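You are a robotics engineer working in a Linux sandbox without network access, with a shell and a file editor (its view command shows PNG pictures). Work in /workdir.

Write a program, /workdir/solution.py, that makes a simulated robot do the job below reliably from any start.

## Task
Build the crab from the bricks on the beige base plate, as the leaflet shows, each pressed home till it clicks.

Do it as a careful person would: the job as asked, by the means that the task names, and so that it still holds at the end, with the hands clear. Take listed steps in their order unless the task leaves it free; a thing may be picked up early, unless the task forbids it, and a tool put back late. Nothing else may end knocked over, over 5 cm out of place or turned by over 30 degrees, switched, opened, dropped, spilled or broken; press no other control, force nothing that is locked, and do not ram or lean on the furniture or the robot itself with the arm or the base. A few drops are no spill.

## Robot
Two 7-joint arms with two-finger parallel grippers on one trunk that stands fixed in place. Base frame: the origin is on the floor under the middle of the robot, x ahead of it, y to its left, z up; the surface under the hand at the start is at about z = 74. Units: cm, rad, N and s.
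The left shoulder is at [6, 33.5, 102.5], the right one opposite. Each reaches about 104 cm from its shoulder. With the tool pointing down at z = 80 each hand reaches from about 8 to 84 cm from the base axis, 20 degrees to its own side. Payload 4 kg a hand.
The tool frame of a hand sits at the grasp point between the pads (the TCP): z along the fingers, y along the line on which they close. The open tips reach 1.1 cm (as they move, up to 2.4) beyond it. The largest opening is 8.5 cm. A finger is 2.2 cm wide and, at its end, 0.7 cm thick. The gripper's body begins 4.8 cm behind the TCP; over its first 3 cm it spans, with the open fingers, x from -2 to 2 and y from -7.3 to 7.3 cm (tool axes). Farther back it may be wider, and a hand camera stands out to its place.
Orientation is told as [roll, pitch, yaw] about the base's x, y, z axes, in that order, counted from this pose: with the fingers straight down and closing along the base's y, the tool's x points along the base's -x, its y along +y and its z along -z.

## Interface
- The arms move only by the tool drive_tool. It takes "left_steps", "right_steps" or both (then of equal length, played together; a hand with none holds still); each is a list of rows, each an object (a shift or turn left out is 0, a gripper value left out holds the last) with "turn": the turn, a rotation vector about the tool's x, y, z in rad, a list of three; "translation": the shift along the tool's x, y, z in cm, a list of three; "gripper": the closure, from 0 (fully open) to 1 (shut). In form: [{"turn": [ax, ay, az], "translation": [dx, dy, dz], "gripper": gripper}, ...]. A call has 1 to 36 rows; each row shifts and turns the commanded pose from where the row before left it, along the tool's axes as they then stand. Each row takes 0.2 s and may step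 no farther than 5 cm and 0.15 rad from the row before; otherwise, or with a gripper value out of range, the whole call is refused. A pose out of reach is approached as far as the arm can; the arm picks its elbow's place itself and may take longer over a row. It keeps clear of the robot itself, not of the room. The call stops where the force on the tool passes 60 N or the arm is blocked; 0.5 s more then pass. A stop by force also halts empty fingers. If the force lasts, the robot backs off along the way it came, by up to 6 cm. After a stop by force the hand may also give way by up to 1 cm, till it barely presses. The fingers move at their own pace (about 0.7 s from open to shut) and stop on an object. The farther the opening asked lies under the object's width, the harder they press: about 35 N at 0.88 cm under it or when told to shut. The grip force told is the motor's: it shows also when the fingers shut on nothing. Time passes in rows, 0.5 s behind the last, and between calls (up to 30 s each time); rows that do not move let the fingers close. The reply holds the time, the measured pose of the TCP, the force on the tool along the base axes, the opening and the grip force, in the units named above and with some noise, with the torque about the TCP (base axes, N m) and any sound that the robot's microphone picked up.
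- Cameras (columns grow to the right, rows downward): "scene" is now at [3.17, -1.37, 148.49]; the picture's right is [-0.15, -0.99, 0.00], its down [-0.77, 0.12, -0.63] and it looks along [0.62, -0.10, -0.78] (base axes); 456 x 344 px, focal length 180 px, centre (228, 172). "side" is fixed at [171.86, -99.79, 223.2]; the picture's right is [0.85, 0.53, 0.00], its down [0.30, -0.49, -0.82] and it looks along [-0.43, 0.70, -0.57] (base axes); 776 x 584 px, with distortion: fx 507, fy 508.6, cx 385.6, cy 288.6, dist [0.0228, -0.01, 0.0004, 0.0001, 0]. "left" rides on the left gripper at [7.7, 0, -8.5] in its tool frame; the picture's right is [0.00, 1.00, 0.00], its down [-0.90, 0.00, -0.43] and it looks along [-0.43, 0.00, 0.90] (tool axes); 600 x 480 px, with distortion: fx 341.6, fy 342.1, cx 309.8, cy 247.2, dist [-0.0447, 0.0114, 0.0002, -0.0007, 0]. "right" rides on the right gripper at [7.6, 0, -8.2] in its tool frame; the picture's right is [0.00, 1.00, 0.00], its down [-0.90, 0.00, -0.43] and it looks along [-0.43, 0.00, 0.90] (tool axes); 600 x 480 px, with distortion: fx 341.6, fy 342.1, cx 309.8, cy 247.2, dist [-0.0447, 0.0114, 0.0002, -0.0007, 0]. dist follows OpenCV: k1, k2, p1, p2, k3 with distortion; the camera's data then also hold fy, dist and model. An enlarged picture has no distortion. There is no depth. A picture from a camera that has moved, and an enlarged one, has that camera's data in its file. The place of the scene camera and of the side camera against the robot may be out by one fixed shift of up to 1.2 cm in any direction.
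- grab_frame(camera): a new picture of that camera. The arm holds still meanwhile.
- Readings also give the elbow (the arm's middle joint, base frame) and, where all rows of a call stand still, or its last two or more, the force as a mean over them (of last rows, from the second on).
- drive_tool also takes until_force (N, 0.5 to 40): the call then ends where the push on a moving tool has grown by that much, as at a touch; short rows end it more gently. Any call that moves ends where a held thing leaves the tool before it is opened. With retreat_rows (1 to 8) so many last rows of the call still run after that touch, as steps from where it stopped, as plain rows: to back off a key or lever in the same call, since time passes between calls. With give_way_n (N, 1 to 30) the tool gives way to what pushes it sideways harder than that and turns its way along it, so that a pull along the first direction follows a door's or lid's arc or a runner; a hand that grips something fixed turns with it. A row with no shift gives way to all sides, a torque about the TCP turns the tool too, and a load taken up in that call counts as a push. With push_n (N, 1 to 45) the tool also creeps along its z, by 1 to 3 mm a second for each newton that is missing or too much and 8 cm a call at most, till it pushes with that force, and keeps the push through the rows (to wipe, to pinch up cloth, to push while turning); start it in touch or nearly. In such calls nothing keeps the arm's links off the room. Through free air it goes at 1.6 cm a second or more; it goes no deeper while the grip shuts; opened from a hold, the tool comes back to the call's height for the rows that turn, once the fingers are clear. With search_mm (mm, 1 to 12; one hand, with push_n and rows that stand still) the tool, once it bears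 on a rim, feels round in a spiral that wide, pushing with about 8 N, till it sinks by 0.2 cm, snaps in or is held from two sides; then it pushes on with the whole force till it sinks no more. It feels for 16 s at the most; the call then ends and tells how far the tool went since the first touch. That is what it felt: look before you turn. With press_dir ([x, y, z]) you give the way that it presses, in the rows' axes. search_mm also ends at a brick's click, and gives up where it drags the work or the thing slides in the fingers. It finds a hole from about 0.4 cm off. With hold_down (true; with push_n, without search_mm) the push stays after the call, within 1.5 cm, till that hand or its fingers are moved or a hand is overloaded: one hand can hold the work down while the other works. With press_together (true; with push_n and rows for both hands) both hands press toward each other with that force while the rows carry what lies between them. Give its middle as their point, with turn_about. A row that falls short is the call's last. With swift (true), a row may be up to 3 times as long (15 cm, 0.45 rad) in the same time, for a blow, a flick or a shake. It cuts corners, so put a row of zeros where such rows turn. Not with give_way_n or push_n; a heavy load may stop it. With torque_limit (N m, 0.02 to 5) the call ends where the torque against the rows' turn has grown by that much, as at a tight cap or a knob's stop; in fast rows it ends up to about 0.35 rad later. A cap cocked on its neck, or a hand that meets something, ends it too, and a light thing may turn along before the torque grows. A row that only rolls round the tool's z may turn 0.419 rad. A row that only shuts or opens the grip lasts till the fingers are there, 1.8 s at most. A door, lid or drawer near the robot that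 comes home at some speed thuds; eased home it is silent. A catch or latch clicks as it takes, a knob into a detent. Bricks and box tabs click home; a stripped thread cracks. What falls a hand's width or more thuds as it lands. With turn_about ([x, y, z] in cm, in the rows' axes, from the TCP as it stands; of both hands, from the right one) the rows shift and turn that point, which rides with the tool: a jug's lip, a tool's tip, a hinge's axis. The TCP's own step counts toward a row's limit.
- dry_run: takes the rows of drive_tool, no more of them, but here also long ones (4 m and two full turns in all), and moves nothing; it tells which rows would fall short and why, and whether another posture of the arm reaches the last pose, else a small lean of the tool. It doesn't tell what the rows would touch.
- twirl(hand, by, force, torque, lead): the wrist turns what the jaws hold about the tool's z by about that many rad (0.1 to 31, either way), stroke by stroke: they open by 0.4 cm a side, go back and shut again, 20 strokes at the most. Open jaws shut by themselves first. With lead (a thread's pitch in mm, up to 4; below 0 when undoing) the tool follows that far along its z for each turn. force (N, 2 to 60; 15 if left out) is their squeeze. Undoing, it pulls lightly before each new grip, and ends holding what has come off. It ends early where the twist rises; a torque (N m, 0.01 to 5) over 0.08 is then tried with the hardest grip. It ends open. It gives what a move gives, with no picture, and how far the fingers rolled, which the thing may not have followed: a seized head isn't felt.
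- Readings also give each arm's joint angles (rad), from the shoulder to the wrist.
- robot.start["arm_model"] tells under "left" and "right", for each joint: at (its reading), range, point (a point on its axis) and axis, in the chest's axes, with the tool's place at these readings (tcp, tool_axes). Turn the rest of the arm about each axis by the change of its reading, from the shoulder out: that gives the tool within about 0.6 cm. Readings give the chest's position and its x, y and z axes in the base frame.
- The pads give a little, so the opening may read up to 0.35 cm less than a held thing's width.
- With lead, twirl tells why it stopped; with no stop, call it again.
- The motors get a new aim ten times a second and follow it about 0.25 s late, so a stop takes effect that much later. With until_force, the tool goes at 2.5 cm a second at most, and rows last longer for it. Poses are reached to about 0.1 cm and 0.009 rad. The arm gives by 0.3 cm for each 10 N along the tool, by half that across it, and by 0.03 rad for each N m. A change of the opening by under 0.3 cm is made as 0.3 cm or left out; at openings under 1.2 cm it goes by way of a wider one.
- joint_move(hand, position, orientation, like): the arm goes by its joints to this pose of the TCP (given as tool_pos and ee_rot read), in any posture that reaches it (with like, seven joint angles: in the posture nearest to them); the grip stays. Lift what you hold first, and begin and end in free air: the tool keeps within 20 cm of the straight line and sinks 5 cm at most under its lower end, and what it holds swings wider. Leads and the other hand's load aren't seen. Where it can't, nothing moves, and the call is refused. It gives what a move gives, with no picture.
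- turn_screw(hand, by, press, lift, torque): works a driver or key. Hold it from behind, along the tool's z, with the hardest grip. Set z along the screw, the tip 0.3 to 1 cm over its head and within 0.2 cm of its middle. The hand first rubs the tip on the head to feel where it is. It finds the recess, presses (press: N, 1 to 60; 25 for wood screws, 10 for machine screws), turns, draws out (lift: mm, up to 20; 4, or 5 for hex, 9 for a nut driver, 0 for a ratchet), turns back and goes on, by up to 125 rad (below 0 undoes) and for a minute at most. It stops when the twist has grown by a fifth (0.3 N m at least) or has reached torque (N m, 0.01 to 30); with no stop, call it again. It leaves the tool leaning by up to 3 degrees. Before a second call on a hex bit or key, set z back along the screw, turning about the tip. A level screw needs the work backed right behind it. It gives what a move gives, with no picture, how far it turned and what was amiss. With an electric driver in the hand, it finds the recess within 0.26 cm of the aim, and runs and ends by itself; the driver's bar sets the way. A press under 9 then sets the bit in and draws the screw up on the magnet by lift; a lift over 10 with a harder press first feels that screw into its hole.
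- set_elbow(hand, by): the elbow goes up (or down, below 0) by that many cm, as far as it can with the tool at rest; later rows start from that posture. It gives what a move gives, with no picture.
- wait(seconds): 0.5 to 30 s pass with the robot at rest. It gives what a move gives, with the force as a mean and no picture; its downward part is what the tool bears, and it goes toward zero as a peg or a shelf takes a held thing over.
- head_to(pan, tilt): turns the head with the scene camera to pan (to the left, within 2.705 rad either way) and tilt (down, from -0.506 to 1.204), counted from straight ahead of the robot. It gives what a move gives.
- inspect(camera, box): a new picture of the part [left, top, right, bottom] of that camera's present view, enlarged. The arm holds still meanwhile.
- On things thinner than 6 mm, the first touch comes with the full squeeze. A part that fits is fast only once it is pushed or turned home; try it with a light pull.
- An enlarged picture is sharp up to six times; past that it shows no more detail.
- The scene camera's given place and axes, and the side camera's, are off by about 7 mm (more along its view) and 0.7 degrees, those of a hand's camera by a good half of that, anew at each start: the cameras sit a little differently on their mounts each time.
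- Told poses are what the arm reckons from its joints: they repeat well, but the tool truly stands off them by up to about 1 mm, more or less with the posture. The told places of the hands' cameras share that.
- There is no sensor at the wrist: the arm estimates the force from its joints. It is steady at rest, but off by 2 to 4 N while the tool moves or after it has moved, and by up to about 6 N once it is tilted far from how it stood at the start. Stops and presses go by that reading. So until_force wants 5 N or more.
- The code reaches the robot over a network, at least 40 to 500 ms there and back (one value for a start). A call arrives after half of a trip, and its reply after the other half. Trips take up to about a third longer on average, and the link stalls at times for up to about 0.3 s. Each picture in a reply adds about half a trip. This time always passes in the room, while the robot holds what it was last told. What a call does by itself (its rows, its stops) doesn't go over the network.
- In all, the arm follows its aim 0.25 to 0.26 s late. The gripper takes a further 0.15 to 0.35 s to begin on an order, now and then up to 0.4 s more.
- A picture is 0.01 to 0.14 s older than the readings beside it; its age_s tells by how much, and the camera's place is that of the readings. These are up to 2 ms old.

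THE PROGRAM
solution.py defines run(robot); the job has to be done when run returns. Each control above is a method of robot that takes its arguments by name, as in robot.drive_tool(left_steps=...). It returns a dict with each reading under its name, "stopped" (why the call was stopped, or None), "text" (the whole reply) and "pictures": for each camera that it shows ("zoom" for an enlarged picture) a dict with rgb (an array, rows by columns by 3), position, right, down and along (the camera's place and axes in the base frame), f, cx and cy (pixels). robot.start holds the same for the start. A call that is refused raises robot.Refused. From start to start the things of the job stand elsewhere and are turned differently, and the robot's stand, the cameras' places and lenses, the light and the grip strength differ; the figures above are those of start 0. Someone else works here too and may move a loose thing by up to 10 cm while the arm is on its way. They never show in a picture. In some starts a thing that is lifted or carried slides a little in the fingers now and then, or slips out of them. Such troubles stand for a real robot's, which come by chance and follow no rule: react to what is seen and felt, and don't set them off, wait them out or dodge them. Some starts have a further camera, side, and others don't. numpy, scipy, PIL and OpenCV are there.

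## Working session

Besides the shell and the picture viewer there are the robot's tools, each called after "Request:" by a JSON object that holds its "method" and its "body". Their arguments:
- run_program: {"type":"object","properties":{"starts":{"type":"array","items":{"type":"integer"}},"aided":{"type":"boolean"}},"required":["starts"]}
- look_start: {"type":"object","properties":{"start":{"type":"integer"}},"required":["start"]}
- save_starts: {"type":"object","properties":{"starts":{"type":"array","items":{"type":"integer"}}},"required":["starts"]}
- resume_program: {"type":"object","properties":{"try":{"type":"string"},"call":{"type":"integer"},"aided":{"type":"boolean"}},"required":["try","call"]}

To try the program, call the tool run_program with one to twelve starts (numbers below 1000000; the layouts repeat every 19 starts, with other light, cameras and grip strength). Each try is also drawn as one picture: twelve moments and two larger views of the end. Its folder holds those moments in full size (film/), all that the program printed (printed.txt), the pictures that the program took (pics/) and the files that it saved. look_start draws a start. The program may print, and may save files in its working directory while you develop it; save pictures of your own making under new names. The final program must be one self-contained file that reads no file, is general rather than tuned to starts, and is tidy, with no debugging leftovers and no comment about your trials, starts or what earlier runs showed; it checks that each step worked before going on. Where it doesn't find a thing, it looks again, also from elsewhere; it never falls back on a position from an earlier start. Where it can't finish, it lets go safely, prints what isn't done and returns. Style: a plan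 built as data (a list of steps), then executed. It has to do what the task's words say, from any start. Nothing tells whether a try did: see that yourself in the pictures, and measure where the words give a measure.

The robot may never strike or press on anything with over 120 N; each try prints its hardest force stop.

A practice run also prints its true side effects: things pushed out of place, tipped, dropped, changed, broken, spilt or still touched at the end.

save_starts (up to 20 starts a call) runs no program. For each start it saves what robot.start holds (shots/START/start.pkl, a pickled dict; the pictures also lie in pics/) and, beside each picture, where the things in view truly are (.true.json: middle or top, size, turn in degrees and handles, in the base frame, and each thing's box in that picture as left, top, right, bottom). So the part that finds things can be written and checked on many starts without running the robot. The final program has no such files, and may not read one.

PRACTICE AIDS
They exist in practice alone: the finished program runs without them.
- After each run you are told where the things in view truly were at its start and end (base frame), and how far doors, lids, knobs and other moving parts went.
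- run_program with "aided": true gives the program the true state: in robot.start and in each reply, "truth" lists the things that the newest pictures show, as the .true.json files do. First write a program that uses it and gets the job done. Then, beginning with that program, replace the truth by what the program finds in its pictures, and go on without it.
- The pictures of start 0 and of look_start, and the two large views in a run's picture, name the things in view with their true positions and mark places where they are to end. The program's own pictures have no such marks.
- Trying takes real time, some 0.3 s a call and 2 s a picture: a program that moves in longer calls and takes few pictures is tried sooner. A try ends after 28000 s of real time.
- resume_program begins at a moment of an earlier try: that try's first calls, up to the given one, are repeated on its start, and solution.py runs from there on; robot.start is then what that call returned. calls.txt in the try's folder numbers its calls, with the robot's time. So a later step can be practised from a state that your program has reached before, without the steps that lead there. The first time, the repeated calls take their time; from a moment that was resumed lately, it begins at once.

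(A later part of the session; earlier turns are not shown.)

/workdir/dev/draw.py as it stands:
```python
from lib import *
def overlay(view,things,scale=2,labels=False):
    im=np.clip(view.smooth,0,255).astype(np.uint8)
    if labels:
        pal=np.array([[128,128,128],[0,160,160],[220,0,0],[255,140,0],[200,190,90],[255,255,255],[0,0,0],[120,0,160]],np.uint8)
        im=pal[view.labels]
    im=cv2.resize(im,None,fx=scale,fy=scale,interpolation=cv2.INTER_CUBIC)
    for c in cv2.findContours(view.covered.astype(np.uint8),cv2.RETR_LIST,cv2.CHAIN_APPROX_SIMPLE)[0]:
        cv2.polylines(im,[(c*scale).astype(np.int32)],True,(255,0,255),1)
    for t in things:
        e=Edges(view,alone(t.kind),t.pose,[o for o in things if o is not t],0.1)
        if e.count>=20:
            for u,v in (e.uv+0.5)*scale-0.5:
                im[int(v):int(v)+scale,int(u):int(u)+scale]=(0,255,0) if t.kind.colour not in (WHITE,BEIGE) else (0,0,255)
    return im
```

```bash
cd /workdir; sed -n 290,545p src/5_job.py
```

```text
        for found in self.look(hand)[1]:
            if found.kind is brick.kind and apart(found.pose, brick.pose) < 1.5:
                T = min(likenesses(found), key=lambda T: abs(wrap(yaw_of(T) - yaw_of(grip.brick))))
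                if brick.kind is BLACK_ROUND:
                    T = pose(T[:3, 3], grip.brick[:3, :3])
                T = at_height(T, np.clip(T[2, 3], hand.table - 0.1, hand.table + 0.1))
                if abs(wrap(yaw_of(T) - yaw_of(grip.brick))) < 0.2:
                    return found, Grip(T @ np.linalg.inv(grip.brick) @ grip.tool, T, grip.width)
        self.scene.forget(brick)
        raise Setback('the %s is not where it was seen' % brick.kind.name)

    def pick(self, hand, brick, grip, by_studs=False):
        brick, grip = self.look_closely(hand, brick, grip)
        if by_studs:
            grip = self.felt_height(hand, grip)
        self.close_on(hand, brick.kind, grip)
        self.scene.forget(brick)

    def felt_height(self, hand, grip):
        """The grip corrected by feeling for the tops of the studs."""
        top = at_height(grip.tool, grip.brick[2, 3] + BRICK_H + STUD_H + tip_length(PRESS_WIDTH))
        hand.move(shifted(top, 0.7 * UP), width=PRESS_WIDTH, rest=2)
        if not hand.feel(top, 0.4):
            raise Setback('the brick was not to be felt')
        error = (hand.tool - top)[2, 3] * UP
        hand.move(shifted(top, UP))
        return Grip(shifted(grip.tool, error), shifted(grip.brick, error), grip.width)

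    def close_on(self, hand, kind, grip, play=FINGER_PLAY):
        hand.move(backed(grip.tool, 2.4), width=grip.width + play, rest=2)
        aim = hand.aim_for(grip.tool)
        if not hand.move(backed(aim, 2.2), aim, pace=0.5, until_force=8):
            hand.move(backed(hand.aim, 4))
            raise Setback('the fingers met something beside the %s' % kind.name)
        hand.move(0)
        if not -0.45 < hand.width - grip.width < 0.6:
            hand.move(grip.width + play, backed(hand.aim, 4))
            raise Setback('the fingers missed the %s' % kind.name)
        # The pads centre the brick between them and square it up, unless they caught it askew.
        held = np.linalg.inv(hand.tool) @ grip.brick
        across = max((*held[:3, :3].T, *-held[:3, :3].T), key=lambda axis: axis[1])
        squaring = np.cross(across, (0, 1, 0)) * (1 if hand.width < grip.width + 0.1 else 0.5)
        held = nudged(held, np.r_[0, 0, 0, squaring])
        self.holder, self.held = hand, Thing(kind, shifted(held, (0, -apply(held, kind.shape.size * UP / 2)[1], 0)))

    def find_spot(self, hand, held, width, avoid=(), step=None):
        """The tool pose for putting a held brick down in the clear; with a step, where the builder can take it."""
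        room = self.scene.free_room([*self.scene.things(), *avoid])
        hold = np.linalg.inv(held.pose)
        fingers = [apply(T, hand_points(w + FINGER_PLAY)) for T, w in ((hold, width), hold_pose(held.kind, 0))]
        needed = np.vstack([footprint(alone(held.kind)[0])] + [points[points[:, 2] < 2.4] for points in fingers])
        spots = AREA_LOW + 2 * MAP_CELL * np.argwhere(room[::2, ::2] > 1.5)[:, ::-1]
        farthest = np.max([np.linalg.norm(spots - user.shoulder[:2], axis=1) for user in (hand, self.builder if step else hand)], axis=0)
        spots, farthest = spots[farthest < 70], farthest[farthest < 70]
        detour = np.linalg.norm(spots - (self.scene.work if step else hand.aim)[:2, 3], axis=1)
        options = []
        for yaw in np.arange(12) * np.pi / 6:
            margin = look_up(room, spots[:, None] + apply(flat(0, 0, 0, yaw), needed)[:, :2]).min(axis=1, initial=9)
            merit = np.minimum(margin, 2.5) - 0.02 * detour - 0.1 * np.maximum(farthest - 66, 0)
            for i in np.argsort(-merit)[:4]:
                T = flat(*spots[i], hand.table, yaw)
                grip = Grip(T @ hold, T, width)
                if margin[i] > 0.7 and hand.reaches(backed(grip.tool, 4)) and self.room_for(hand, grip, None) > 0.3 and \
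                        (step is None or self.building_grip(step, Thing(held.kind, T))):
                    options.append((merit[i] - 0.1 * abs(hand.winding(grip.tool) - hand.winding(hand.aim)), grip.tool))
        return max(options, key=lambda option: option[0], default=(0, None))[1]

    def put_down(self, avoid=(), step=None):
        hand = self.holder
        for tool in (self.find_spot(hand, self.held, hand.width, avoid, step), self.find_spot(hand, self.held, hand.width)):
            if tool is not None:
                self.travel(hand, shifted(tool, 1.5 * UP))
                hand.feel(tool, 0.5)
                self.check_hold()
                return self.let_go()
        raise Stuck('there is no room to put a brick down')

    def let_go(self):
        hand, kind, T = self.holder, self.held.kind, self.holder.tool @ self.held.pose
        self.holder = self.held = None
        hand.move(hand.width + FINGER_PLAY, backed(hand.aim, 3))
        self.scene.bricks.append(Thing(kind, flat(*T[:2, 3], hand.table, yaw_of(T))))

    def set_aside(self, brick, avoid=()):
        self.pick(*self.best_fetch([brick]))
        self.put_down([*avoid, self.hand_over])

    def bricks_of(self, kind):
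        for shift in (0, 8, -8, None):
            bricks = [brick for brick in self.scene.bricks if brick.kind is kind]
            if bricks:
                return sorted(bricks, key=lambda brick: apart(brick.pose, self.hand_over.pose))
            if shift is not None:
                self.survey(shift)
        raise Stuck('no %s is to be seen' % kind.name)

    def take(self, step):
        """Ends with the step's brick in the builder's hand, by way of the table where it lies awkwardly."""
        for _ in range(5):
            bricks = self.bricks_of(step.kind)
            for brick in bricks:
                grip = self.building_grip(step, brick)
                if grip:
                    return self.pick(self.builder, brick, grip, step.by_studs)
            hand, brick, grip = self.best_fetch(bricks)
            others = [other for other in self.scene.bricks if other is not brick]
            held = Thing(brick.kind, np.linalg.inv(grip.tool) @ grip.brick)
            fingers = apply(grip.tool, hand_points(grip.width + FINGER_PLAY))
            if others and min(gap(fingers, other) for other in others) < 0:
                self.set_aside(min(others, key=lambda other: gap(fingers, other)), [brick])
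            elif others and self.find_spot(hand, held, grip.width, step=step) is None:
                self.set_aside(min(others, key=lambda other: apart(other.pose, self.hand_over.pose)))
            else:
                self.pick(hand, brick, grip)
                self.put_down(step=step)
        raise Setback('the %s is not yet within reach' % step.kind.name)

    # -------------------------------------------------- bricks that got away

    def views_round(self, hand, place):
        views = []
        for winding in sorted((0.5, 2.6, 4.7), reverse=bool(hand.winding(hand.aim) > 2.6)):
            T = hand.facing_out(*place[:2], hand.table + 14, winding=winding)
            self.travel(hand, shifted(T, hand.outward(place) * min(hand.slack(T) - 1, 0)), width=MAX_WIDTH)
            views.append(self.look(hand)[0])
        return views

    def recover(self):
        kind, last = self.strays[-1]
        hand = min(self.hands, key=lambda hand: np.linalg.norm(hand.shoulder - last[:3, 3]))
        before = sum(brick.kind is kind for brick in self.scene.bricks)
        views = self.views_round(hand, last[:3, 3])
        if sum(brick.kind is kind for brick in self.scene.bricks) <= before:
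            brick = find_stray(views, kind, last[:3, 3], self.scene.things(), hand.table)
            if brick is None or tilt_of(brick.pose) > 0.3:
                raise Stuck('stray')
            cost, grip = self.fetching_grip(hand, brick)
            self.travel(hand, backed(grip.tool, LOOK_BACK))
            self.close_on(hand, kind, grip)
            self.strays.pop()
            return self.put_down()
        self.strays.pop()

    # -------------------------------------------------- building

    def sight(self, step, first):
        """Measures the held brick and the work in one picture; returns the tool pose that seats the brick."""
        hand, (kind, held) = self.builder, self.held
        view = hand.look()
        ways = np.array([np.r_[view.tool[:3, 0], 0, 0, 0], np.r_[view.tool[:3, 2], 0, 0, 0], np.r_[0, 0, 0, view.tool[:3, 1]]])
        leeway = np.array([0.08, 0.1, 0.06, 0.003, 0.008, 0.004 * (kind is not BLACK_ROUND)]) * (1 if first else 0.3)
        expected = view.tool @ held
        result = fit([view], alone(kind), expected, leeway, blockers=self.scene.work_things())
        widely = fit([view], alone(kind), expected, leeway, 0.6, 0.12, self.scene.work_things(), ways)
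        if result.outline < 0.4 or (widely.evidence > 1.25 * result.evidence + 5 and
                                    np.linalg.norm(step_between(result.pose, widely.pose) * (1, 1, 1, 5, 5, 5)) > 0.2):
            raise Setback('the %s has slid in the fingers' % kind.name)
        brick = Thing(kind, result.pose)
        if first:
            work = find_work(view, self.scene.parts(), hand.table, self.scene.work, [brick])
        else:
            result = fit([view], self.scene.parts(), self.scene.work, level(0.3, 0.1, 0.004, 0.02), 0.2, 0.01, [brick])
            work = result.pose if result.outline > 0.45 else None
        if work is None or apart(work, self.scene.work) > 1.5:
            raise Setback('the base plate is not where it was seen')
        self.scene.work, self.held = work, Thing(kind, np.linalg.inv(view.tool) @ brick.pose)
        return work @ seat_of(step) @ np.linalg.inv(self.held.pose)

    def set_on_seat(self, step):
        """Sets the held brick on its studs, pushes it as far as the grip allows, and lets go."""
        hand = self.builder
        seat = self.scene.work @ seat_of(step)
        tool = seat @ np.linalg.inv(self.held.pose)
        rise = (self.scene.top_along(seat, seat) + 1.0 - seat[2, 3]) * UP
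        self.travel(hand, shifted(tool, rise))
        aside = 0.2 * self.scene.work[:3, :3] @ open_side(step, self.scene.built)
        aim = hand.aim_for(shifted(self.sight(step, True), aside))
        if not hand.move(shifted(aim, rise - 0.2 * UP), shifted(aim, (STUD_H + 0.6) * UP), pace=0.5, until_force=8):
            self.check_hold()
            raise Setback('the %s met something over its seat' % step.kind.name)
        tool, hand.clicked = self.sight(step, False), False
        for tries_left in (2, 1, 0):
            hand.feel(tool, 0.2)
            self.check_hold()
            if hand.clicked or apart(hand.tool, tool) < 0.065 or not tries_left:
                break
            hand.move(shifted(hand.aim, 0.7 * UP))
        self.holder = self.held = None
        hand.push(10 if step.by_studs else 30, then=(hand.width + 0.9, 3 * UP), travel=0.45)

    def press_home(self, step, x, height):
        """Presses on the brick with the fingertips, which stand at x along it."""
        hand = self.builder
        seat = self.scene.work @ seat_of(step)
        width = PRESS_WIDTH if len(step.kind.shape.studs) > 1 else 0
        spin = np.pi * (abs(wrap(yaw_of(hand.aim @ FINGERS_DOWN) - yaw_of(seat))) > np.pi / 2)
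        tool = seat @ upright(x, 0, height + tip_length(width), spin)
        hand.move(width, shifted(tool, 1.1 * UP))
        hand.feel(tool, 0.4)
        hand.push(52, then=(3 * UP,))

    def check_seat(self, step):
        """How far the brick stands off its seat, along and about the seat's axes; None if it is not there."""
        view = self.builder.look()
        brick = Thing(step.kind, self.scene.work @ seat_of(step))
        work = find_work(view, [*self.scene.parts(), Thing(step.kind, seat_of(step))], self.builder.table, self.scene.work)
        if work is None:
            return None
        self.scene.work, seat = work, work @ seat_of(step)
        result = fit([view], alone(step.kind), seat, level(0.3, 0.3, 0.05, 0.05 * (step.kind is not BLACK_ROUND)), 0.25, 0.03, self.scene.work_things())
        return step_between(np.eye(4), np.linalg.inv(seat) @ result.pose) if result.outline > 0.4 else None

    def build(self, step):
        hand = self.builder
        self.take(step)
        self.set_on_seat(step)
        for x, height in press_places(step.kind):
            if not hand.clicked:
                self.press_home(step, x, height)
        hand.move(shifted(hand.aim, 2 * UP), width=6.0, rest=2)
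        self.check_seat(step)
        if not hand.clicked:
            raise Stuck('no click')
        self.scene.built.append(step)

    def carry_out(self, plan):
        self.get_ready()
        self.go_on(plan)

    def go_on(self, plan):
        for index, step in enumerate(plan):
            for _ in range(6):
                try:
                    if self.holder:
                        self.put_down(step=step)
                    while self.strays:
                        self.recover()
                    self.lay_out(plan[index:])
                    self.build(step)
                    break
                except Setback as setback:
                    print('step %d: %s' % (step.number, setback))
            else:
                raise Stuck('step %d failed again and again' % step.number)


def run(robot):
    job = Job(robot)
    try:
        job.carry_out(PLAN)
    except Stuck as reason:
        print('not finished:', reason)
```

```bash
cd /workdir; cat dev/shim.py dev/resume.sh dev/S dev/L dev/build.py dev/views.py; dev/S 107 200 015_start6 | cut -c1-220
```

```text
# ---- development shim
import pickle, time, traceback, functools, copyreg, os
T0=time.time()
def log(*a):
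    with open('log.txt','a') as f: print(*a,file=f)
def fmt(T): return '(%.2f %.2f %.2f y%.1f t%.1f)'%(*T[:3,3],np.degrees(yaw_of(T)),np.degrees(np.arccos(min(1,abs(T[2,2])))))
def show(a):
    if isinstance(a,Hand): return a.name
    if isinstance(a,Thing): return a.kind.name+fmt(a.pose)
    if isinstance(a,Step): return 'step%d[%d]'%(a.number,PLAN.index(a))
    if isinstance(a,Grip): return 'grip'+fmt(a.tool)+'w%.2f'%a.width
    if isinstance(a,Kind): return a.name
    if isinstance(a,np.ndarray) and a.shape==(4,4): return fmt(a)
    if isinstance(a,np.ndarray): return str(a.round(3))
    if isinstance(a,(tuple,list)): return '['+','.join(show(x) for x in a[:4])+']' if len(a)<9 else '[%d]'%len(a)
    if isinstance(a,float): return '%.2f'%a
    if isinstance(a,View): return 'view#%s'%getattr(a,'call','')
    return str(a)[:40]
class Spy:
    def __init__(s,r): s._r=r; s.n=0; s.start=r.start; s.Refused=r.Refused; s.truth=None
    def __getattr__(s,k):
        def call(**a):
            r=getattr(s._r,k)(**a); s.n+=1
            if r.get('truth'): s.truth=r['truth']
            if k=='drive_tool':
                n='left' if 'left_steps' in a else 'right'
                ex=[l[:100] for l in r['text'].split('\n') if not l.startswith(('left_','right_','chest','head','clock','stopped in row','left j','right j'))]
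                log('    .%d %.0f'%(s.n,r['clock']),n[0],len(a[n+'_steps']),r[n+'_tool_pos'],r[n+'_ee_rot'],'F',r[n+'_wrist_force'],'w',r[n+'_width'],r[n+'_gripper_force'],(r['stopped'] or '').split('hand): ')[-1][:28],*ex)
            return r
        return call
def traced(cls,*names):
    for name in names:
        def wrap_(f,name=name):
            @functools.wraps(f)
            def g(self,*a,**k):
                log('>',name,*map(show,a),*[q+'='+show(v) for q,v in k.items()],'#%d %.0fs'%(SPY.n,time.time()-T0))
                r=f(self,*a,**k)
                if r is not None: log('<',name,show(r))
                return r
            return g
        if hasattr(cls,name): setattr(cls,name,wrap_(getattr(cls,name)))
traced(Job,'survey','tune','look_at_work','drag_plate','pick','look_closely','felt_height','put_down','set_aside','take','sight','set_on_seat','press_home','recover','check_seat','right_brick','regrip')
_fit=fit; VERB=[False]
def fit(view,parts,T,*a,**k):
    r=_fit(view,parts,T,*a,**k)
    if VERB[0]: log('  fit',parts[0].kind.name,fmt(r.pose),'d',step_between(T,r.pose).round(3),'o%.2f e%.0f'%(r.outline,r.evidence))
    return r
def verbose(cls,*names):
    for name in names:
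        def wrap_(f):
            def g(self,*a,**k):
                VERB[0]=True
                try: return f(self,*a,**k)
                finally: VERB[0]=False
            return g
        if hasattr(cls,name): setattr(cls,name,wrap_(getattr(cls,name)))
verbose(Job,'sight','check_seat')
_look=Hand.look
def look_(self):
    v=_look(self); v.call=SPY.n
    with open('views.txt','a') as f: print(repr((SPY.n,self.name,self.width,self.table,self.mount.round(5).tolist(),self.correction.round(5).tolist(),len(JOB.scene.built),None if JOB.scene.work is None else JOB.scene.work.round(5).tolist(),None if JOB.held is None else (JOB.held[0].name,JOB.held[1].round(5).tolist()))),file=f)
    return v
Hand.look=look_
_update=Scene.update
def update_(self,view,*a,**k):
    r=_update(self,view,*a,**k); log('  saw #%d'%view.call,len(r),'of',len(self.bricks),'plate '+fmt(self.work) if any(t.kind is PLATE for t in r) else ''); return r
Scene.update=update_
_cal=calibrate
def calibrate(*a):
    r=_cal(*a); log('  calibration',None if r is None else step_between(np.eye(4),r).round(4),'table',a[2]); return r
ALLK={k.name:k for k in KINDS+[PLATE,HAND_OVER]}
def pack(o):
    if isinstance(o,Thing): return ('T',o.kind.name,o.pose)
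    if isinstance(o,Step): return ('S',PLAN.index(o))
    if isinstance(o,list): return [pack(x) for x in o]
    return o
def unpack(o):
    if isinstance(o,tuple) and o and o[0]=='T': return Thing(ALLK[o[1]],o[2])
    if isinstance(o,tuple) and o and o[0]=='S': return PLAN[o[1]]
    if isinstance(o,list): return [unpack(x) for x in o]
    return o
def save_state(job):
    st=dict(hands=[{k:v for k,v in h.__dict__.items() if k!='robot'} for h in job.hands],scene={k:pack(v) for k,v in job.scene.__dict__.items()},
            job={k:pack(v) for k,v in job.__dict__.items() if k not in('hands','scene','builder','holder')},holder=job.holder and job.hands.index(job.holder),builder=job.hands.index(job.builder))
    import gzip; pickle.dump(st,gzip.open('state_%d.pkl'%SPY.n,'wb')); log('== state',SPY.n,'built',len(job.scene.built))
_rec=Job.recover
def rec_(self,*a):
    save_state(self); return _rec(self,*a)
Job.recover=rec_
_fs=find_stray
def find_stray(*a):
    r=_fs(*a); log('  stray',show(r),r and r.pose[2,:3].round(2)); return r
_lay=Job.lay_out
def lay_(self,*a):
    save_state(self); return _lay(self,*a)
Job.lay_out=lay_
_init=Job.__init__
def init_(self,robot):
    global JOB
    JOB=self
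    if not RESUME: return _init(self,robot)
    import gzip,base64,io
    st=pickle.load(gzip.open(io.BytesIO(base64.b64decode(RESUME))))
    self.hands=[]
    for d in st['hands']:
        h=Hand.__new__(Hand); h.__dict__.update(d); h.robot=robot; self.hands.append(h)
    self.scene=Scene(); self.scene.__dict__.update({k:unpack(v) for k,v in st['scene'].items()})
    self.__dict__.update({k:unpack(v) for k,v in st['job'].items()}); self.builder=self.hands[st['builder']]
    self.holder=None if st.get('holder') is None else self.hands[st['holder']]; self.__dict__.setdefault('strays',[])
    self.get_ready=lambda:None
    self.carry_out=lambda plan: HOOK(self) if HOOK else self.go_on(plan[len(self.scene.built):STOP])
Job.__init__=init_
_run=run; RESUME=None; HOOK=None; STOP=None; N0=0
_print=print
def print(*a,**k):
    _print(*a,**k)
    if 'file' not in k: log('!!',*a)
def run(robot):
    global SPY
    SPY=Spy(robot); SPY.n=N0
    try: _run(SPY)
    except Exception: log(traceback.format_exc())
    log('end #%d %.0fs real, cpu %.0f'%(SPY.n,time.time()-T0,time.process_time()))
#!/bin/bash
# usage: resume.sh runs/012_start6 CALL [extra.py]
cd /workdir
python - "$@" <<'P'
import sys,base64
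open('/workdir/dev/_resume.py','w').write('RESUME=%r\nN0=%s\n'%(base64.b64encode(open('%s/state_%s.pkl'%(sys.argv[1],sys.argv[2]),'rb').read()),sys.argv[2]))
P
python dev/build.py dev/shim.py dev/_resume.py ${@:3}
#!/bin/bash
# short log: S [from_call] [to_call] [run]
R=${3:-$(ls -d /workdir/runs/* | tail -1)}
python - "$R" "${1:-0}" "${2:-99999}" <<'P'
import sys,re
n=0
for l in open(sys.argv[1]+'/log.txt'):
    m=re.match(r'    \.(\d+)',l) or re.search(r'#(\d+)',l)
    if m: n=int(m.group(1))
    if int(sys.argv[2])<=n<=int(sys.argv[3]) and not l.startswith(('> look_closely','< look_at','> sight','> check_seat')):
        l=l.replace(' brick','').replace('the force on the tool change','touch').replace(', ',' ').replace('    .','.').replace('[ ','[')
        l=re.sub(r'(?<![\d])0\.(\d)',r'.\1',re.sub(r' +',' ',l))
        print(l.rstrip()[:170])
P
#!/bin/bash
cat $(ls -d /workdir/runs/* | tail -1)/log.txt
import sys,glob
parts=sorted(glob.glob('/workdir/src/[0-9]_*.py'))
text='\n'.join(open(p).read() for p in parts)
open('/workdir/dev/lib.py','w').write(text)
for extra in sys.argv[1:]:
    if extra!='final': text+='\n\n'+open(extra).read()
if len(sys.argv)>1: open('/workdir/solution.py','w').write(text)
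import sys,json,glob; sys.path.insert(0,'/workdir/dev')
from draw import *; from sheet import sheet
ALLK={k.name:k for k in KINDS}
def load(run):
    out={}
    lines=open(run+'/views.txt').readlines()
    files=sorted(glob.glob(run+'/pics/*_zoom.json'),key=lambda f:int(f.split('/')[-1].split('_')[0]))[-len(lines):]
    assert len(files)==len(lines),(len(files),len(lines))
    for line,file in zip(lines,files):
        n,name,width,table,mount,corr,built,work,held=eval(line)
        out[n]=dict(n=n,name=name,width=width,table=table,mount=np.array(mount),corr=np.array(corr),built=built,work=None if work is None else np.array(work),held=held and Thing(ALLK[held[0]],np.array(held[1])),file=file)
    return out
def view_of(d):
    f=d['file']
    p=json.load(open(f)); p['rgb']=cv2.imread(f[:-4]+'png')[...,::-1]
    v=View(p,d['mount'],d['corr'],hand_hulls(d['width'],0.12 if np.any(d['corr']!=np.eye(4)) else 0.6)); v.rgb=p['rgb']
    return v
def parts_of(d): return alone(PLATE)+[Thing(s.kind,seat_of(s)) for s in PLAN[:d['built']]]
if __name__=='__main__':
    import os; os.system('rm -f /workdir/dev/a.png')
    D=load(sys.argv[1]); ims=[]
    for n in map(int,sys.argv[2:]):
        d=D[n]; v=view_of(d); th=[]
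        if d['work'] is not None: th+=placed(parts_of(d),d['work'])
        if d['held']: th.append(Thing(d['held'].kind,v.tool@d['held'].pose))
        ims.append(overlay(v,th,1) if len(sys.argv)>6 else cv2.resize(overlay(v,th,2),None,fx=.75,fy=.75,interpolation=cv2.INTER_AREA))
    sheet(ims,2 if len(ims)<5 else 3,'/workdir/dev/a.png')Traceback (most recent call last):
  File "<stdin>", line 3, in <module>
FileNotFoundError: [Errno 2] No such file or directory: '015_start6/log.txt'
```

```bash
cd /workdir; dev/S 49 220 runs/015_start6 | cut -c1-200
```

```text
 saw #49 1 of 21
!! step 2: the white 2x4 is not where it was seen
== state 49 built 0
> take step2[0] #49 115s
> pick left white 2x4(71.08 28.01 74.04 y85.4 t.0) grip(71.08 28.01 77.02 y-94.6 t.0)w3.16 #49 115s
.50 112 r 4 [49.98 -36.1 94.01] [-.003 .0 1.633] F [-.9 .8 -.1] w 5.47 .1
.51 115 l 9 [71.06 27.99 86.17] [-.011 -.002 1.485] F [-1.4 .1 -.4] w 5.47 .0
 saw #52 5 of 20
< look_closely [white 2x4(71.12 28.04 74.06 y85.4 t.1),grip(71.12 28.03 77.04 y-94.6 t.1)w3.16]
.53 117 l 4 [71.16 28.06 79.62] [-.011 -.002 1.485] F [.4 1.2 -1.6] w 4.49 .0
.54 119 l 6 [71.18 27.95 77.06] [-.002 -.002 1.494] F [.1 1.1 -.3] w 4.49 .2
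.55 121 l 1 [71.16 27.95 77.1] [-.002 -.002 1.494] F [-.2 1.2 -.4] w 3.16 25.7
> put_down step=step2[0] #55 125s
.56 124 l 14 [51.97 11.0 78.66] [-.004 -.005 .0] F [-1.1 .5 -2.0] w 3.16 25.8
.57 126 l 7 [51.9 10.97 77.1] [-.004 -.005 .0] F [-1.2 .4 -.3] w 3.16 25.8 touch
.58 128 l 2 [51.9 11.05 80.13] [-.003 -.012 .0] F [.3 .7 -.8] w 4.44 .1
> pick right white 2x4(51.99 10.96 74.03 y-.0 t.0) grip(51.99 10.96 77.01 y-.0 t.0)w3.16 False #58 133s
.59 130 l 9 [49.94 36.08 94.07] [-.005 -.004 .51] F [.4 -1.2 -1.1] w 4.44 .0
.60 134 r 13 [51.83 10.93 85.96] [.004 .0 -3.142] F [-1.0 .0 .2] w 5.47 .1
 saw #61 4 of 20
< look_closely [white 2x4(51.81 11.01 74.03 y-.1 t.1),grip(51.81 11.01 77.01 y-.1 t.1)w3.16]
.62 136 r 4 [51.77 10.91 79.31] [.003 .002 3.14] F [-1.0 1.1 1.0] w 4.49 .1
.63 137 r 6 [51.74 11.02 76.97] [.003 .0 3.14] F [.5 -1.1 1.6] w 4.49 .0
.64 139 r 1 [51.77 11.02 77.06] [.003 .0 3.14] F [-.3 -.3 1.0] w 3.16 26.3
> set_on_seat step2[0] #64 143s
.65 143 r 15 [67.37 -10.16 79.06] [-.002 -.002 1.543] F [-1.2 -1.4 -.4] w 3.16 25.6
 fit white 2x4 (67.35 -10.16 75.97 y-91.6 t.3) d [-.05 -.04 -.058 -.009 .001 -0. ] o.44 e14
 fit white 2x4 (67.34 -10.16 75.79 y-91.7 t.4) d [-.055 -.039 -.246 .003 0. -.001] o.75 e131
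 fit beige base plate (60.98 -9.90 74.01 y-91.9 t.2) d [.031 -.021 .011 .002 .002 .019] o.81 e898
 fit beige base plate (60.98 -9.90 74.01 y-91.9 t.2) d [-0. 0. -0. 0. 0. 0.] o.81 e897
< sight (67.44 -10.07 77.72 y-91.9 t.6)
.67 144 r 2 [67.4 -10.04 78.71] [.0 -.01 1.534] F [-2.0 -1.4 1.9] w 3.16 25.6
 fit white 2x4 (67.36 -10.05 75.60 y-92.1 t.2) d [-.013 -.001 -.003 -.001 0. 0. ] o.51 e22
 fit white 2x4 (67.36 -10.14 75.52 y-92.1 t.3) d [-.015 -.089 -.078 .002 -0. 0. ] o.56 e91
 fit beige base plate (60.98 -9.91 74.00 y-91.9 t.2) d [-.005 -.018 -.005 -0. -0. -0. ] o.82 e875
< sight (67.44 -10.08 77.72 y-91.9 t.6)
.69 146 r 5 [67.51 -10.07 78.41] [.0 -.01 1.534] F [-1.1 .0 .0] w 3.16 25.6 touch
.70 146 r 1 [67.45 -10.06 79.05] [.0 -.009 1.534] F [.1 -.9 -2.1] w 3.16 25.5
.71 148 r 6 [67.47 -10.08 78.4] [.0 -.009 1.534] F [-.9 -.3 1.0] w 3.16 26.0 touch
.72 150 r 4 [67.44 -10.06 78.39] [-.009 -.005 1.536] F [.9 -.1 8.6] w 3.16 25.4
.73 151 r 4 [67.39 -10.05 78.09] [-.016 -.016 1.536] F [.6 .3 14.8] w 3.16 26.0
.74 152 r 4 [67.33 -10.09 77.98] [-.021 -.018 1.536] F [1.4 -.4 20.9] w 3.16 25.7
.75 154 r 4 [67.33 -10.09 77.94] [-.024 -.019 1.536] F [.8 -1.1 26.3] w 3.16 25.5 heard: click
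.76 156 r 6 [67.49 -10.09 81.03] [.002 -.009 1.536] F [-1.3 -.2 -1.9] w 4.08 .1
.77 157 r 3 [67.49 -10.1 82.94] [.002 -.009 1.536] F [-.9 .4 .6] w 6.09 .1
 fit beige base plate (61.09 -9.81 74.02 y-91.9 t.1) d [.111 -.144 .029 .001 .002 0. ] o.82 e1387
 fit beige base plate (61.09 -9.81 74.02 y-91.9 t.1) d [-0. -0. -0. 0. 0. 0.] o.82 e1389
 fit white 2x4 (67.49 -10.03 74.67 y-92.0 t.0) d [.004 -.005 .02 -.001 -.002 -.002] o.81 e161
< check_seat [.005 .004 .02 .002 -.001 -.002]
== state 78 built 1
> take step2[1] #78 165s
> pick left white 2x4(71.55 11.34 74.03 y88.7 t.0) grip(71.55 11.34 76.46 y178.7 t.0)w6.36 #78 165s
.79 160 r 10 [50.1 -36.06 94.03] [.003 -.001 1.117] F [-1.2 -.1 -.8] w 6.09 .0
.80 163 l 10 [71.45 11.23 85.68] [-.002 -.009 -.026] F [.1 -.4 -.6] w 8.52 .1
 saw #81 4 of 19
< look_closely [white 2x4(71.60 11.32 74.00 y88.6 t.0),grip(71.60 11.32 76.44 y178.6 t.0)w6.36]
.82 166 l 4 [71.53 11.24 79.03] [-.002 -.007 -.026] F [.0 .2 .3] w 7.72 .0
.83 167 l 6 [71.58 11.33 76.4] [.0 .002 -.026] F [-1.0 .3 -.7] w 7.72 .0
.84 169 l 1 [71.61 11.31 76.48] [-.002 .0 -.026] F [-1.3 .2 -.5] w 6.36 25.0
> put_down step=step2[1] #84 175s
.85 174 l 22 [51.93 10.0 78.12] [-.002 .003 2.611] F [-.1 .1 .0] w 6.36 25.6
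.86 176 l 7 [52.04 9.95 76.75] [-.002 .004 2.62] F [.0 1.7 .0] w 6.36 25.5 touch
.87 177 l 2 [51.89 10.02 79.71] [-.002 .004 2.62] F [.9 -.7 -.3] w 7.63 .0
> pick right white 2x4(52.06 9.95 74.03 y-119.9 t.0) grip(52.06 9.95 77.01 y60.1 t.0)w3.16 False #87 185s
.88 180 l 9 [49.82 36.13 94.01] [.003 .002 -3.129] F [.9 -.1 .3] w 7.63 .0
.89 185 r 23 [51.97 9.92 86.22] [-.003 .005 -2.089] F [-1.0 -1.5 -.5] w 5.47 .1
 saw #90 3 of 19
< look_closely [white 2x4(51.86 10.10 74.03 y60.0 t.0),grip(51.86 10.10 77.02 y60.0 t.0)w3.16]
.91 187 r 4 [51.74 10.13 79.6] [-.005 -.002 -2.093] F [-.7 .0 .6] w 4.49 .0
.92 189 r 6 [51.92 10.07 77.08] [-.005 -.002 -2.093] F [-1.9 .0 1.2] w 4.44 .0
.93 191 r 1 [51.92 10.06 77.08] [-.005 -.002 -2.093] F [-1.9 .1 1.2] w 3.16 25.7
> set_on_seat step2[1] #93 197s
.94 193 r 10 [61.09 -9.76 81.24] [-.001 .004 -1.604] F [-.2 .5 .4] w 3.16 25.8
 fit white 2x4 (61.10 -9.76 78.14 y-92.0 t.3) d [.044 -.096 -.038 -0. -.001 -.001] o.66 e116
 fit white 2x4 (61.10 -9.76 78.14 y-92.0 t.3) d [.044 -.097 -.039 -0. -.001 -.001] o.66 e116
 fit beige base plate (61.08 -9.81 73.98 y-91.9 t.1) d [-.012 -.006 -.019 -.002 .002 -0. ] o.85 e1048
 fit beige base plate (61.08 -9.81 73.98 y-91.9 t.1) d [0. -0. -0. -0. 0. -0.] o.85 e1048
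< sight (61.04 -9.72 77.70 y88.2 t.2)
.96 195 r 6 [61.0 -9.77 78.66] [-.004 -.005 -1.604] F [-1.6 .4 1.3] w 3.16 26.0
 fit white 2x4 (61.00 -9.78 75.57 y-92.0 t.4) d [-.003 -.003 -.003 -0. -0. -0. ] o.75 e129
 fit white 2x4 (61.00 -9.78 75.57 y-92.0 t.4) d [-.003 -.003 -.003 -0. -0. -0. ] o.75 e129
 fit beige base plate (61.09 -9.80 73.98 y-91.9 t.1) d [.016 .011 .002 .001 0. -0. ] o.83 e1025
< sight (61.06 -9.71 77.70 y88.2 t.2)
.98 197 r 5 [61.06 -9.62 78.13] [-.004 -.005 -1.604] F [-1.6 -.4 2.5] w 3.16 25.9 touch
.99 198 r 1 [61.1 -9.67 78.9] [-.002 -.005 -1.604] F [-.2 -.3 -1.6] w 3.16 25.3
.100 200 r 5 [61.04 -9.73 78.11] [-.004 -.005 -1.604] F [-1.8 1.0 2.0] w 3.16 25.7 touch
.101 201 r 4 [60.99 -9.74 78.03] [.003 -.004 -1.604] F [-1.1 -.4 9.2] w 3.16 26.2
.102 202 r 4 [60.96 -9.75 78.0] [.014 -.002 -1.604] F [1.7 -1.0 18.9] w 3.16 25.6
.103 204 r 4 [60.97 -9.74 77.72] [.018 .002 -1.604] F [.8 -.2 21.8] w 3.16 26.1
.104 205 r 4 [60.97 -9.75 77.56] [.019 .004 -1.606] F [.1 -.3 25.7] w 3.16 26.4 heard: click
.105 207 r 6 [61.11 -9.74 80.68] [-.004 -.002 -1.6] F [.3 -.7 -.9] w 4.05 .1
.106 208 r 3 [61.09 -9.72 82.64] [-.005 -.002 -1.6] F [-.8 -.3 -.1] w 6.04 .2
 fit beige base plate (61.01 -9.72 73.97 y-91.6 t.1) d [-.082 .082 -.021 -.001 .002 .005] o.80 e1352
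 fit beige base plate (61.01 -9.72 73.97 y-91.6 t.1) d [-0. 0. -0. -0. 0. -0.] o.80 e1350
 fit white 2x4 (61.01 -9.72 74.63 y-91.7 t.2) d [-.001 0. .012 -.001 .001 -0. ] o.79 e140
< check_seat [-0. -.001 .012 -.001 -.001 -0. ]
== state 107 built 2
> take step3[2] #107 224s
> pick right red 2x3 sloped(58.92 -38.48 73.93 y-100.6 t.1) grip(59.03 -37.89 76.91 y79.4 t.1)w3.16 False #107 224s
.108 211 r 9 [59.16 -37.93 85.95] [-.004 .002 -1.749] F [-.6 1.3 -.6] w 5.44 .1
 saw #109 4 of 18
< look_closely [red 2x3 sloped(58.84 -38.45 74.01 y-100.7 t.0),grip(58.95 -37.86 76.99 y79.3 t.0)w3.16]
.110 214 r 4 [59.08 -37.82 79.38] [-.004 .002 -1.749] F [-1.5 -1.1 -1.0] w 4.44 .1
.111 216 r 6 [58.93 -37.9 76.98] [-.002 -.009 -1.764] F [-.6 -.2 1.6] w 4.44 .1
.112 218 r 1 [58.93 -37.85 77.02] [-.002 -.002 -1.765] F [-1.1 -2.4 .8] w 3.16 25.5
> set_on_seat step3[2] #112 235s
.113 224 r 26 [67.54 -4.81 80.94] [.005 .0 1.553] F [-.6 -.3 -.7] w 3.16 26.2
 fit red 2x3 sloped (67.57 -4.08 77.93 y89.0 t.3) d [-.053 .063 -.015 .001 0. -.001] o.67 e45
 fit red 2x3 sloped (67.57 -4.08 77.93 y89.0 t.3) d [-.053 .063 -.016 .001 0. -.001] o.67 e45
 fit beige base plate (61.07 -9.69 74.01 y-91.6 t.1) d [.054 .032 .014 .001 .001 0. ] o.78 e978
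 fit beige base plate (61.07 -9.69 74.01 y-91.6 t.1) d [0. -0. 0. -0. 0. -0.] o.78 e979
< sight (67.66 -4.94 77.67 y-91.6 t.1)
.115 226 r 6 [67.67 -4.68 78.56] [.005 .0 1.538] F [-.1 .8 2.3] w 3.16 26.1
 fit red 2x3 sloped (67.67 -3.98 75.55 y88.0 t.3) d [.001 -.005 -.003 .001 -0. -0. ] o.62 e35
 fit red 2x3 sloped (67.67 -3.98 75.55 y88.0 t.3) d [.001 -.005 -.003 .001 -0. -0. ] o.62 e35
 fit beige base plate (61.05 -9.71 73.98 y-91.6 t.1) d [-.018 -.019 -.032 -0. 0. 0. ] o.77 e791
< sight (67.64 -4.95 77.64 y-91.5 t.1)
.117 228 r 4 [67.68 -4.96 78.08] [-.005 .0 1.546] F [-.3 -.3 .5] w 3.16 26.2 touch
.118 229 r 4 [67.62 -5.05 78.06] [-.009 -.007 1.545] F [-.6 .0 8.6] w 3.16 25.8
.119 230 r 4 [67.52 -5.09 77.87] [-.018 -.009 1.546] F [.3 -.3 15.6] w 3.16 25.5
.120 232 r 4 [67.5 -5.08 77.65] [-.023 -.01 1.544] F [2.7 .3 20.6] w 3.16 25.5
.121 233 r 4 [67.52 -5.1 77.45] [-.026 -.016 1.544] F [1.5 .9 25.1] w 3.16 25.3 heard: click
.122 236 r 6 [67.63 -5.07 80.46] [.0 -.004 1.543] F [-2.2 .2 -.8] w 4.08 .0
.123 237 r 3 [67.56 -5.02 82.46] [.0 -.004 1.543] F [-1.4 .9 .6] w 6.09 .0
 fit beige base plate (61.02 -9.74 74.00 y-91.9 t.1) d [-.026 -.035 .006 .001 .002 -.005] o.77 e1157
 fit beige base plate (61.02 -9.74 74.00 y-91.9 t.1) d [-0. 0. -0. 0. 0. -0.] o.77 e1157
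 fit red 2x3 sloped (67.61 -4.37 74.70 y88.0 t.6) d [.007 -.013 .057 .008 -.006 -.002] o.70 e60
< check_seat [-.013 -.008 .057 -.006 -.008 -.002]
== state 124 built 3
> take step3[3] #124 262s
> pick right red 2x3 sloped(65.16 -38.83 74.00 y-75.9 t.1) grip(65.01 -38.25 76.98 y104.1 t.1)w3.16 False #124 262s
.125 243 r 26 [64.95 -38.33 85.84] [-.004 .002 -1.323] F [-1.0 .9 -1.5] w 5.47 .1
 saw #126 3 of 17
< look_closely [red 2x3 sloped(65.16 -38.83 74.02 y-75.9 t.1),grip(65.01 -38.25 77.00 y104.1 t.1)w3.16]
.127 246 r 4 [64.85 -38.28 79.29] [-.004 .002 -1.324] F [-1.7 -.4 1.5] w 4.49 .0
.128 248 r 6 [65.08 -38.31 76.99] [-.004 .002 -1.324] F [-2.2 .2 1.3] w 4.49 .2
.129 249 r 1 [65.08 -38.3 76.98] [-.004 .002 -1.324] F [-2.8 -.3 .0] w 3.16 25.9
> set_on_seat step3[3] #129 274s
.130 255 r 28 [61.14 -4.69 80.89] [.002 -.003 1.534] F [-.8 -1.6 .9] w 3.16 26.1
 fit red 2x3 sloped (61.16 -3.92 77.93 y88.0 t.6) d [-.045 .127 -.019 .002 0. .001] o.63 e41
 fit red 2x3 sloped (61.16 -3.92 77.93 y88.0 t.6) d [-.045 .126 -.018 .002 0. .001] o.63 e41
 fit beige base plate (61.00 -9.73 74.00 y-91.9 t.1) d [-.022 .01 .001 .001 .001 -0. ] o.78 e1036
 fit beige base plate (61.00 -9.73 74.00 y-91.9 t.1) d [0. -0. 0. 0. 0. -0.] o.78 e1039
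< sight (61.22 -4.79 77.63 y-92.0 t.3)
.132 257 r 6 [61.24 -4.63 78.67] [.002 .005 1.534] F [-.1 -1.5 1.2] w 3.16 25.7
 fit red 2x3 sloped (61.26 -3.91 75.69 y88.0 t.2) d [.002 .001 -.002 0. -0. 0. ] o.57 e30
 fit red 2x3 sloped (61.26 -3.91 75.69 y88.0 t.2) d [.003 .001 -.002 0. -0. 0. ] o.56 e30
 fit beige base plate (61.02 -9.74 73.99 y-91.9 t.1) d [.024 -.006 -.007 -.001 -0. -0. ] o.79 e967
< sight (61.24 -4.80 77.62 y-92.0 t.3)
.134 259 r 5 [61.29 -4.78 78.06] [.002 .007 1.534] F [1.0 .4 1.7] w 3.16 25.5 touch
.135 260 r 4 [61.22 -4.83 77.94] [-.004 .005 1.534] F [-.4 -1.1 9.2] w 3.16 25.3
.136 262 r 4 [61.19 -4.85 77.92] [-.011 -.004 1.536] F [.6 -.7 17.1] w 3.16 25.8
.137 263 r 4 [61.19 -4.86 77.62] [-.016 -.004 1.536] F [.9 -1.2 23.6] w 3.16 25.8 heard: click
.138 265 r 6 [61.26 -4.78 80.73] [.002 .005 1.536] F [-1.8 -.5 -1.8] w 4.08 .1
.139 266 r 3 [61.25 -4.8 82.71] [.002 .005 1.536] F [.3 -.4 -1.0] w 6.09 .0
 fit beige base plate (61.00 -9.63 73.99 y-91.9 t.1) d [-.028 -.14 -.009 .002 .001 0. ] o.77 e1241
 fit beige base plate (61.00 -9.63 73.99 y-91.9 t.1) d [-0. -0. 0. 0. 0. 0.] o.77 e1240
 fit red 2x3 sloped (61.18 -4.03 74.67 y88.0 t.7) d [-.003 -.002 .034 .009 .005 -.001] o.70 e61
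< check_seat [-.002 .003 .034 .005 -.009 -.001]
== state 140 built 4
> take step4[4] #140 302s
> pick right red 2x3 sloped(78.32 -26.22 73.93 y104.3 t.0) grip(78.33 -26.82 76.91 y-75.7 t3.5)w3.16 #140 302s
.141 269 r 8 [77.83 -26.85 85.91] [-.061 .007 1.822] F [-1.6 -1.9 1.2] w 5.47 .2
 saw #142 2 of 16
< look_closely [red 2x3 sloped(78.43 -26.18 74.03 y103.8 t.1),grip(78.44 -26.78 77.00 y-76.2 t3.4)w3.16]
.143 272 r 4 [78.39 -26.74 79.4] [-.059 .007 1.813] F [-2.0 .0 .6] w 4.49 .0
.144 273 r 6 [78.43 -26.79 76.92] [-.059 .007 1.812] F [-.3 -.1 1.7] w 4.49 .0
.145 275 r 1 [78.44 -26.78 76.97] [-.059 .007 1.813] F [-.4 .0 1.9] w 3.2 26.0
> put_down step=step4[4] #145 312s
.146 278 r 10 [53.56 -25.34 78.44] [-.003 .011 2.623] F [-.7 -.4 -.4] w 3.2 26.0
.147 280 r 7 [53.44 -25.33 77.06] [-.004 .009 2.614] F [-.1 -.6 1.0] w 3.2 26.1 touch
.148 281 r 2 [53.51 -25.26 80.16] [-.004 .01 2.614] F [.3 .4 -.4] w 4.49 .0
> pick right red 2x3 sloped(52.94 -25.03 74.00 y149.8 t.0) grip(53.46 -25.33 76.98 y-30.2 t.0)w3.16 False #148 319s
.149 283 r 3 [53.53 -25.25 86.01] [.002 -.002 2.615] F [-1.4 .0 -.2] w 5.47 .1
 saw #150 4 of 16 plate (61.00 -9.68 73.96 y-91.9 t.3)
< look_closely [red 2x3 sloped(53.02 -24.95 74.04 y149.8 t.1),grip(53.54 -25.25 77.02 y-30.2 t.1)w3.16]
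.151 285 r 4 [53.63 -25.24 79.38] [.004 -.004 2.615] F [-.7 -.5 .7] w 4.49 .1
.152 287 r 6 [53.53 -25.23 77.07] [.004 -.005 2.615] F [-1.0 -.4 1.6] w 4.49 .0
.153 289 r 1 [53.53 -25.23 77.1] [.004 -.004 2.615] F [-1.1 -.3 1.6] w 3.16 25.7
> set_on_seat step4[4] #153 328s
.154 293 r 19 [67.37 -14.8 80.88] [-.007 -.005 -1.6] F [-2.3 -.3 -.2] w 3.16 25.4
 fit red 2x3 sloped (67.30 -15.31 77.81 y-91.8 t.7) d [.036 -.003 -.021 -.002 -0. -0. ] o.25 e-22
 fit red 2x3 sloped (67.32 -15.20 77.67 y-91.7 t.6) d [.054 .111 -.161 .001 -0. .001] o.57 e33
!! step 4: the red 2x3 sloped has slid in the fingers
> put_down step=step4[4] #155 334s
.156 296 r 11 [52.55 -25.65 78.51] [-.005 .0 -.52] F [-.6 -1.0 -.6] w 3.16 26.2
.157 298 r 7 [52.54 -25.75 77.8] [-.005 .0 -.522] F [-.8 -.4 .8] w 3.16 25.7 touch
.158 299 r 2 [52.51 -25.76 80.82] [-.005 -.002 -.522] F [.0 -.2 -.8] w 4.44 .1
== state 158 built 4
> take step4[4] #158 342s
> pick right red 2x3 sloped(53.03 -26.05 74.00 y-29.9 t.0) grip(52.51 -25.75 76.98 y150.1 t.0)w3.16 False #158 342s
.159 300 r 3 [52.49 -25.79 85.98] [.005 -.003 -.522] F [-1.3 -.8 -1.5] w 5.44 .1
 saw #160 3 of 16 plate (60.97 -9.66 73.96 y-91.9 t.2)
< look_closely [red 2x3 sloped(52.96 -25.93 74.01 y-30.0 t.0),grip(52.44 -25.63 76.99 y150.0 t.0)w3.16]
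.161 303 r 4 [52.41 -25.63 79.39] [.005 -.002 -.522] F [-.4 -1.2 2.0] w 4.44 .0
.162 304 r 6 [52.47 -25.63 76.97] [.003 -.002 -.522] F [-.5 -.6 .9] w 4.44 .0
.163 306 r 1 [52.45 -25.63 76.96] [.003 -.002 -.529] F [.2 .2 2.1] w 3.16 26.1
> set_on_seat step4[4] #163 350s
.164 309 r 12 [67.25 -14.93 81.08] [.003 .009 -1.606] F [-1.6 -.5 -.7] w 3.16 25.6
 fit red 2x3 sloped (67.23 -15.54 78.09 y-92.0 t.3) d [.052 -.106 -.008 -.005 0. 0. ] o.62 e38
 fit red 2x3 sloped (67.23 -15.54 78.10 y-92.0 t.3) d [.052 -.106 -.007 -.005 0. 0. ] o.62 e38
 fit beige base plate (60.98 -9.69 73.97 y-91.9 t.2) d [.012 -.274 -.024 -.001 .003 0. ] o.72 e959
 fit beige base plate (60.98 -9.69 73.97 y-91.9 t.2) d [-0. -0. -.001 -0. 0. -0. ] o.72 e958
< sight (67.17 -14.81 77.56 y88.1 t.2)
.166 311 r 6 [67.16 -14.98 78.51] [-.005 .0 -1.605] F [-1.0 -.9 1.5] w 3.16 26.1
 fit red 2x3 sloped (67.10 -15.62 75.52 y-92.0 t.5) d [-.002 .005 -.004 0. 0. -0. ] o.61 e33
 fit red 2x3 sloped (67.10 -15.62 75.52 y-92.0 t.5) d [-.002 .005 -.004 0. -0. -0. ] o.60 e33
 fit beige base plate (60.98 -9.67 73.97 y-91.9 t.2) d [-.007 .018 -.001 0. -0. -0. ] o.76 e760
< sight (67.16 -14.80 77.57 y88.1 t.2)
.168 313 r 4 [67.22 -14.77 78.03] [-.005 .0 -1.605] F [.1 -.5 1.7] w 3.16 25.8 touch
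.169 314 r 4 [67.16 -14.78 78.01] [.005 .002 -1.606] F [-.3 .7 10.6] w 3.16 25.4
.170 316 r 4 [67.15 -14.79 78.0] [.011 .004 -1.606] F [.8 .2 19.8] w 3.16 25.6
.171 317 r 4 [67.14 -14.81 77.88] [.017 .007 -1.607] F [1.0 -.1 26.2] w 3.16 26.3
.172 318 r 3 [67.13 -14.78 77.61] [.023 .007 -1.607] F [2.4 1.6 24.9] w 3.16 25.7
.173 320 r 4 [67.13 -14.79 77.6] [.025 .007 -1.607] F [1.8 1.1 30.0] w 3.16 25.9
.174 322 r 6 [67.14 -14.8 80.62] [-.005 .0 -1.608] F [-.9 -.6 -2.2] w 4.08 .1
> press_home step4[4] .90 1.67 #174 380s
.175 323 r 2 [67.09 -16.4 79.68] [-.005 .0 -1.608] F [-1.5 -.5 1.2] w .95 .2
.176 325 r 5 [67.19 -16.45 79.11] [-.005 .0 -1.608] F [-.4 .5 1.5] w .95 .0 touch
.177 326 r 4 [67.19 -16.42 79.09] [.009 -.002 -1.6] F [-1.7 -.6 9.9] w .95 .0
.178 328 r 4 [67.17 -16.43 79.08] [.014 .004 -1.6] F [-.9 -.4 18.4] w .95 .1
.179 329 r 4 [67.14 -16.45 79.06] [.023 .009 -1.6] F [-.5 -.4 26.2] w 1.0 .7
.180 331 r 4 [66.98 -16.51 79.01] [.025 .012 -1.601] F [-4.4 -1.8 34.9] w .53 5.9
.181 332 r 4 [66.96 -16.52 78.99] [.033 .017 -1.6] F [-3.9 -2.5 43.6] w .53 6.7
.182 334 r 4 [66.94 -16.53 78.98] [.04 .022 -1.6] F [-3.3 -2.2 51.4] w .48 6.2
.183 335 r 6 [67.25 -16.43 80.18] [.005 -.002 -1.6] F [-1.4 .1 .5] w 1.0 .0 the held thing left the tool
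> press_home step4[4] -1.10 2.34 #183 399s
.184 336 r 2 [67.22 -14.39 80.37] [-.007 -.004 -1.604] F [-1.4 -2.0 .2] w 1.0 .1
.185 338 r 5 [67.24 -14.31 79.63] [-.005 -.004 -1.602] F [-.6 .0 2.2] w 1.0 .1 touch
.186 339 r 4 [67.24 -14.3 79.59] [.004 .002 -1.602] F [-.4 .5 10.3] w 1.0 .1
.187 340 r 4 [67.24 -14.27 79.52] [.009 .004 -1.602] F [-1.5 -.1 17.3] w 1.0 .1
.188 342 r 4 [66.91 -14.28 79.33] [.009 .011 -1.604] F [-3.1 -.7 24.1] w .32 .6
.189 344 r 4 [66.86 -14.29 79.31] [.018 .014 -1.604] F [-4.6 -.4 32.5] w 1.0 .7
.190 345 r 4 [66.79 -14.28 79.28] [.028 .015 -1.604] F [-6.1 -1.0 41.2] w 1.04 1.4
.191 347 r 4 [66.67 -14.3 79.25] [.028 .019 -1.606] F [-5.4 -1.9 49.2] w .44 4.8
.192 348 r 3 [66.65 -14.3 79.25] [.031 .019 -1.606] F [-4.3 -2.1 51.5] w .41 3.7
.193 349 r 6 [67.23 -14.23 80.08] [-.004 -.002 -1.606] F [-1.5 -1.6 -.4] w .95 .0 the held thing left the tool
.194 351 r 3 [67.2 -14.22 82.07] [.0 .0 -1.606] F [-1.5 -.3 -.8] w 6.0 .1
 fit beige base plate (61.12 -9.61 73.98 y-91.7 t.2) d [-.105 -.189 -.016 -.001 .003 .004] o.71 e1178
 fit beige base plate (61.12 -9.61 73.98 y-91.7 t.2) d [-0. -0. -0. -0. 0. 0.] o.71 e1179
 fit red 2x3 sloped (67.37 -15.42 74.67 y-91.6 t1.7) d [.015 -.026 .061 -.028 -.003 .001] o.69 e58
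< check_seat [.026 .015 .061 .004 -.028 .001]
!! not finished: no click
end #195 427s real cpu 40
```

```bash
cd /workdir; grep -il "search" runs/*/* 2>/dev/null; grep -i -h "search\|spiral\|drag" runs/00[5-9]*/printed.txt runs/00[5-9]*/calls.txt runs/01[01]*/printed.txt 2>/dev/null | cut -c1-400 | head -20; ls runs/015_start6 | head -30
```

```text
runs/007_start6/log.txt
runs/007_start6/solution.py
runs/015_start6/solution.py
calls.txt
film
film.png
log.txt
pics
printed.txt
solution.py
state_107.pkl
state_124.pkl
state_140.pkl
state_158.pkl
state_38.pkl
state_49.pkl
state_78.pkl
views.txt
```

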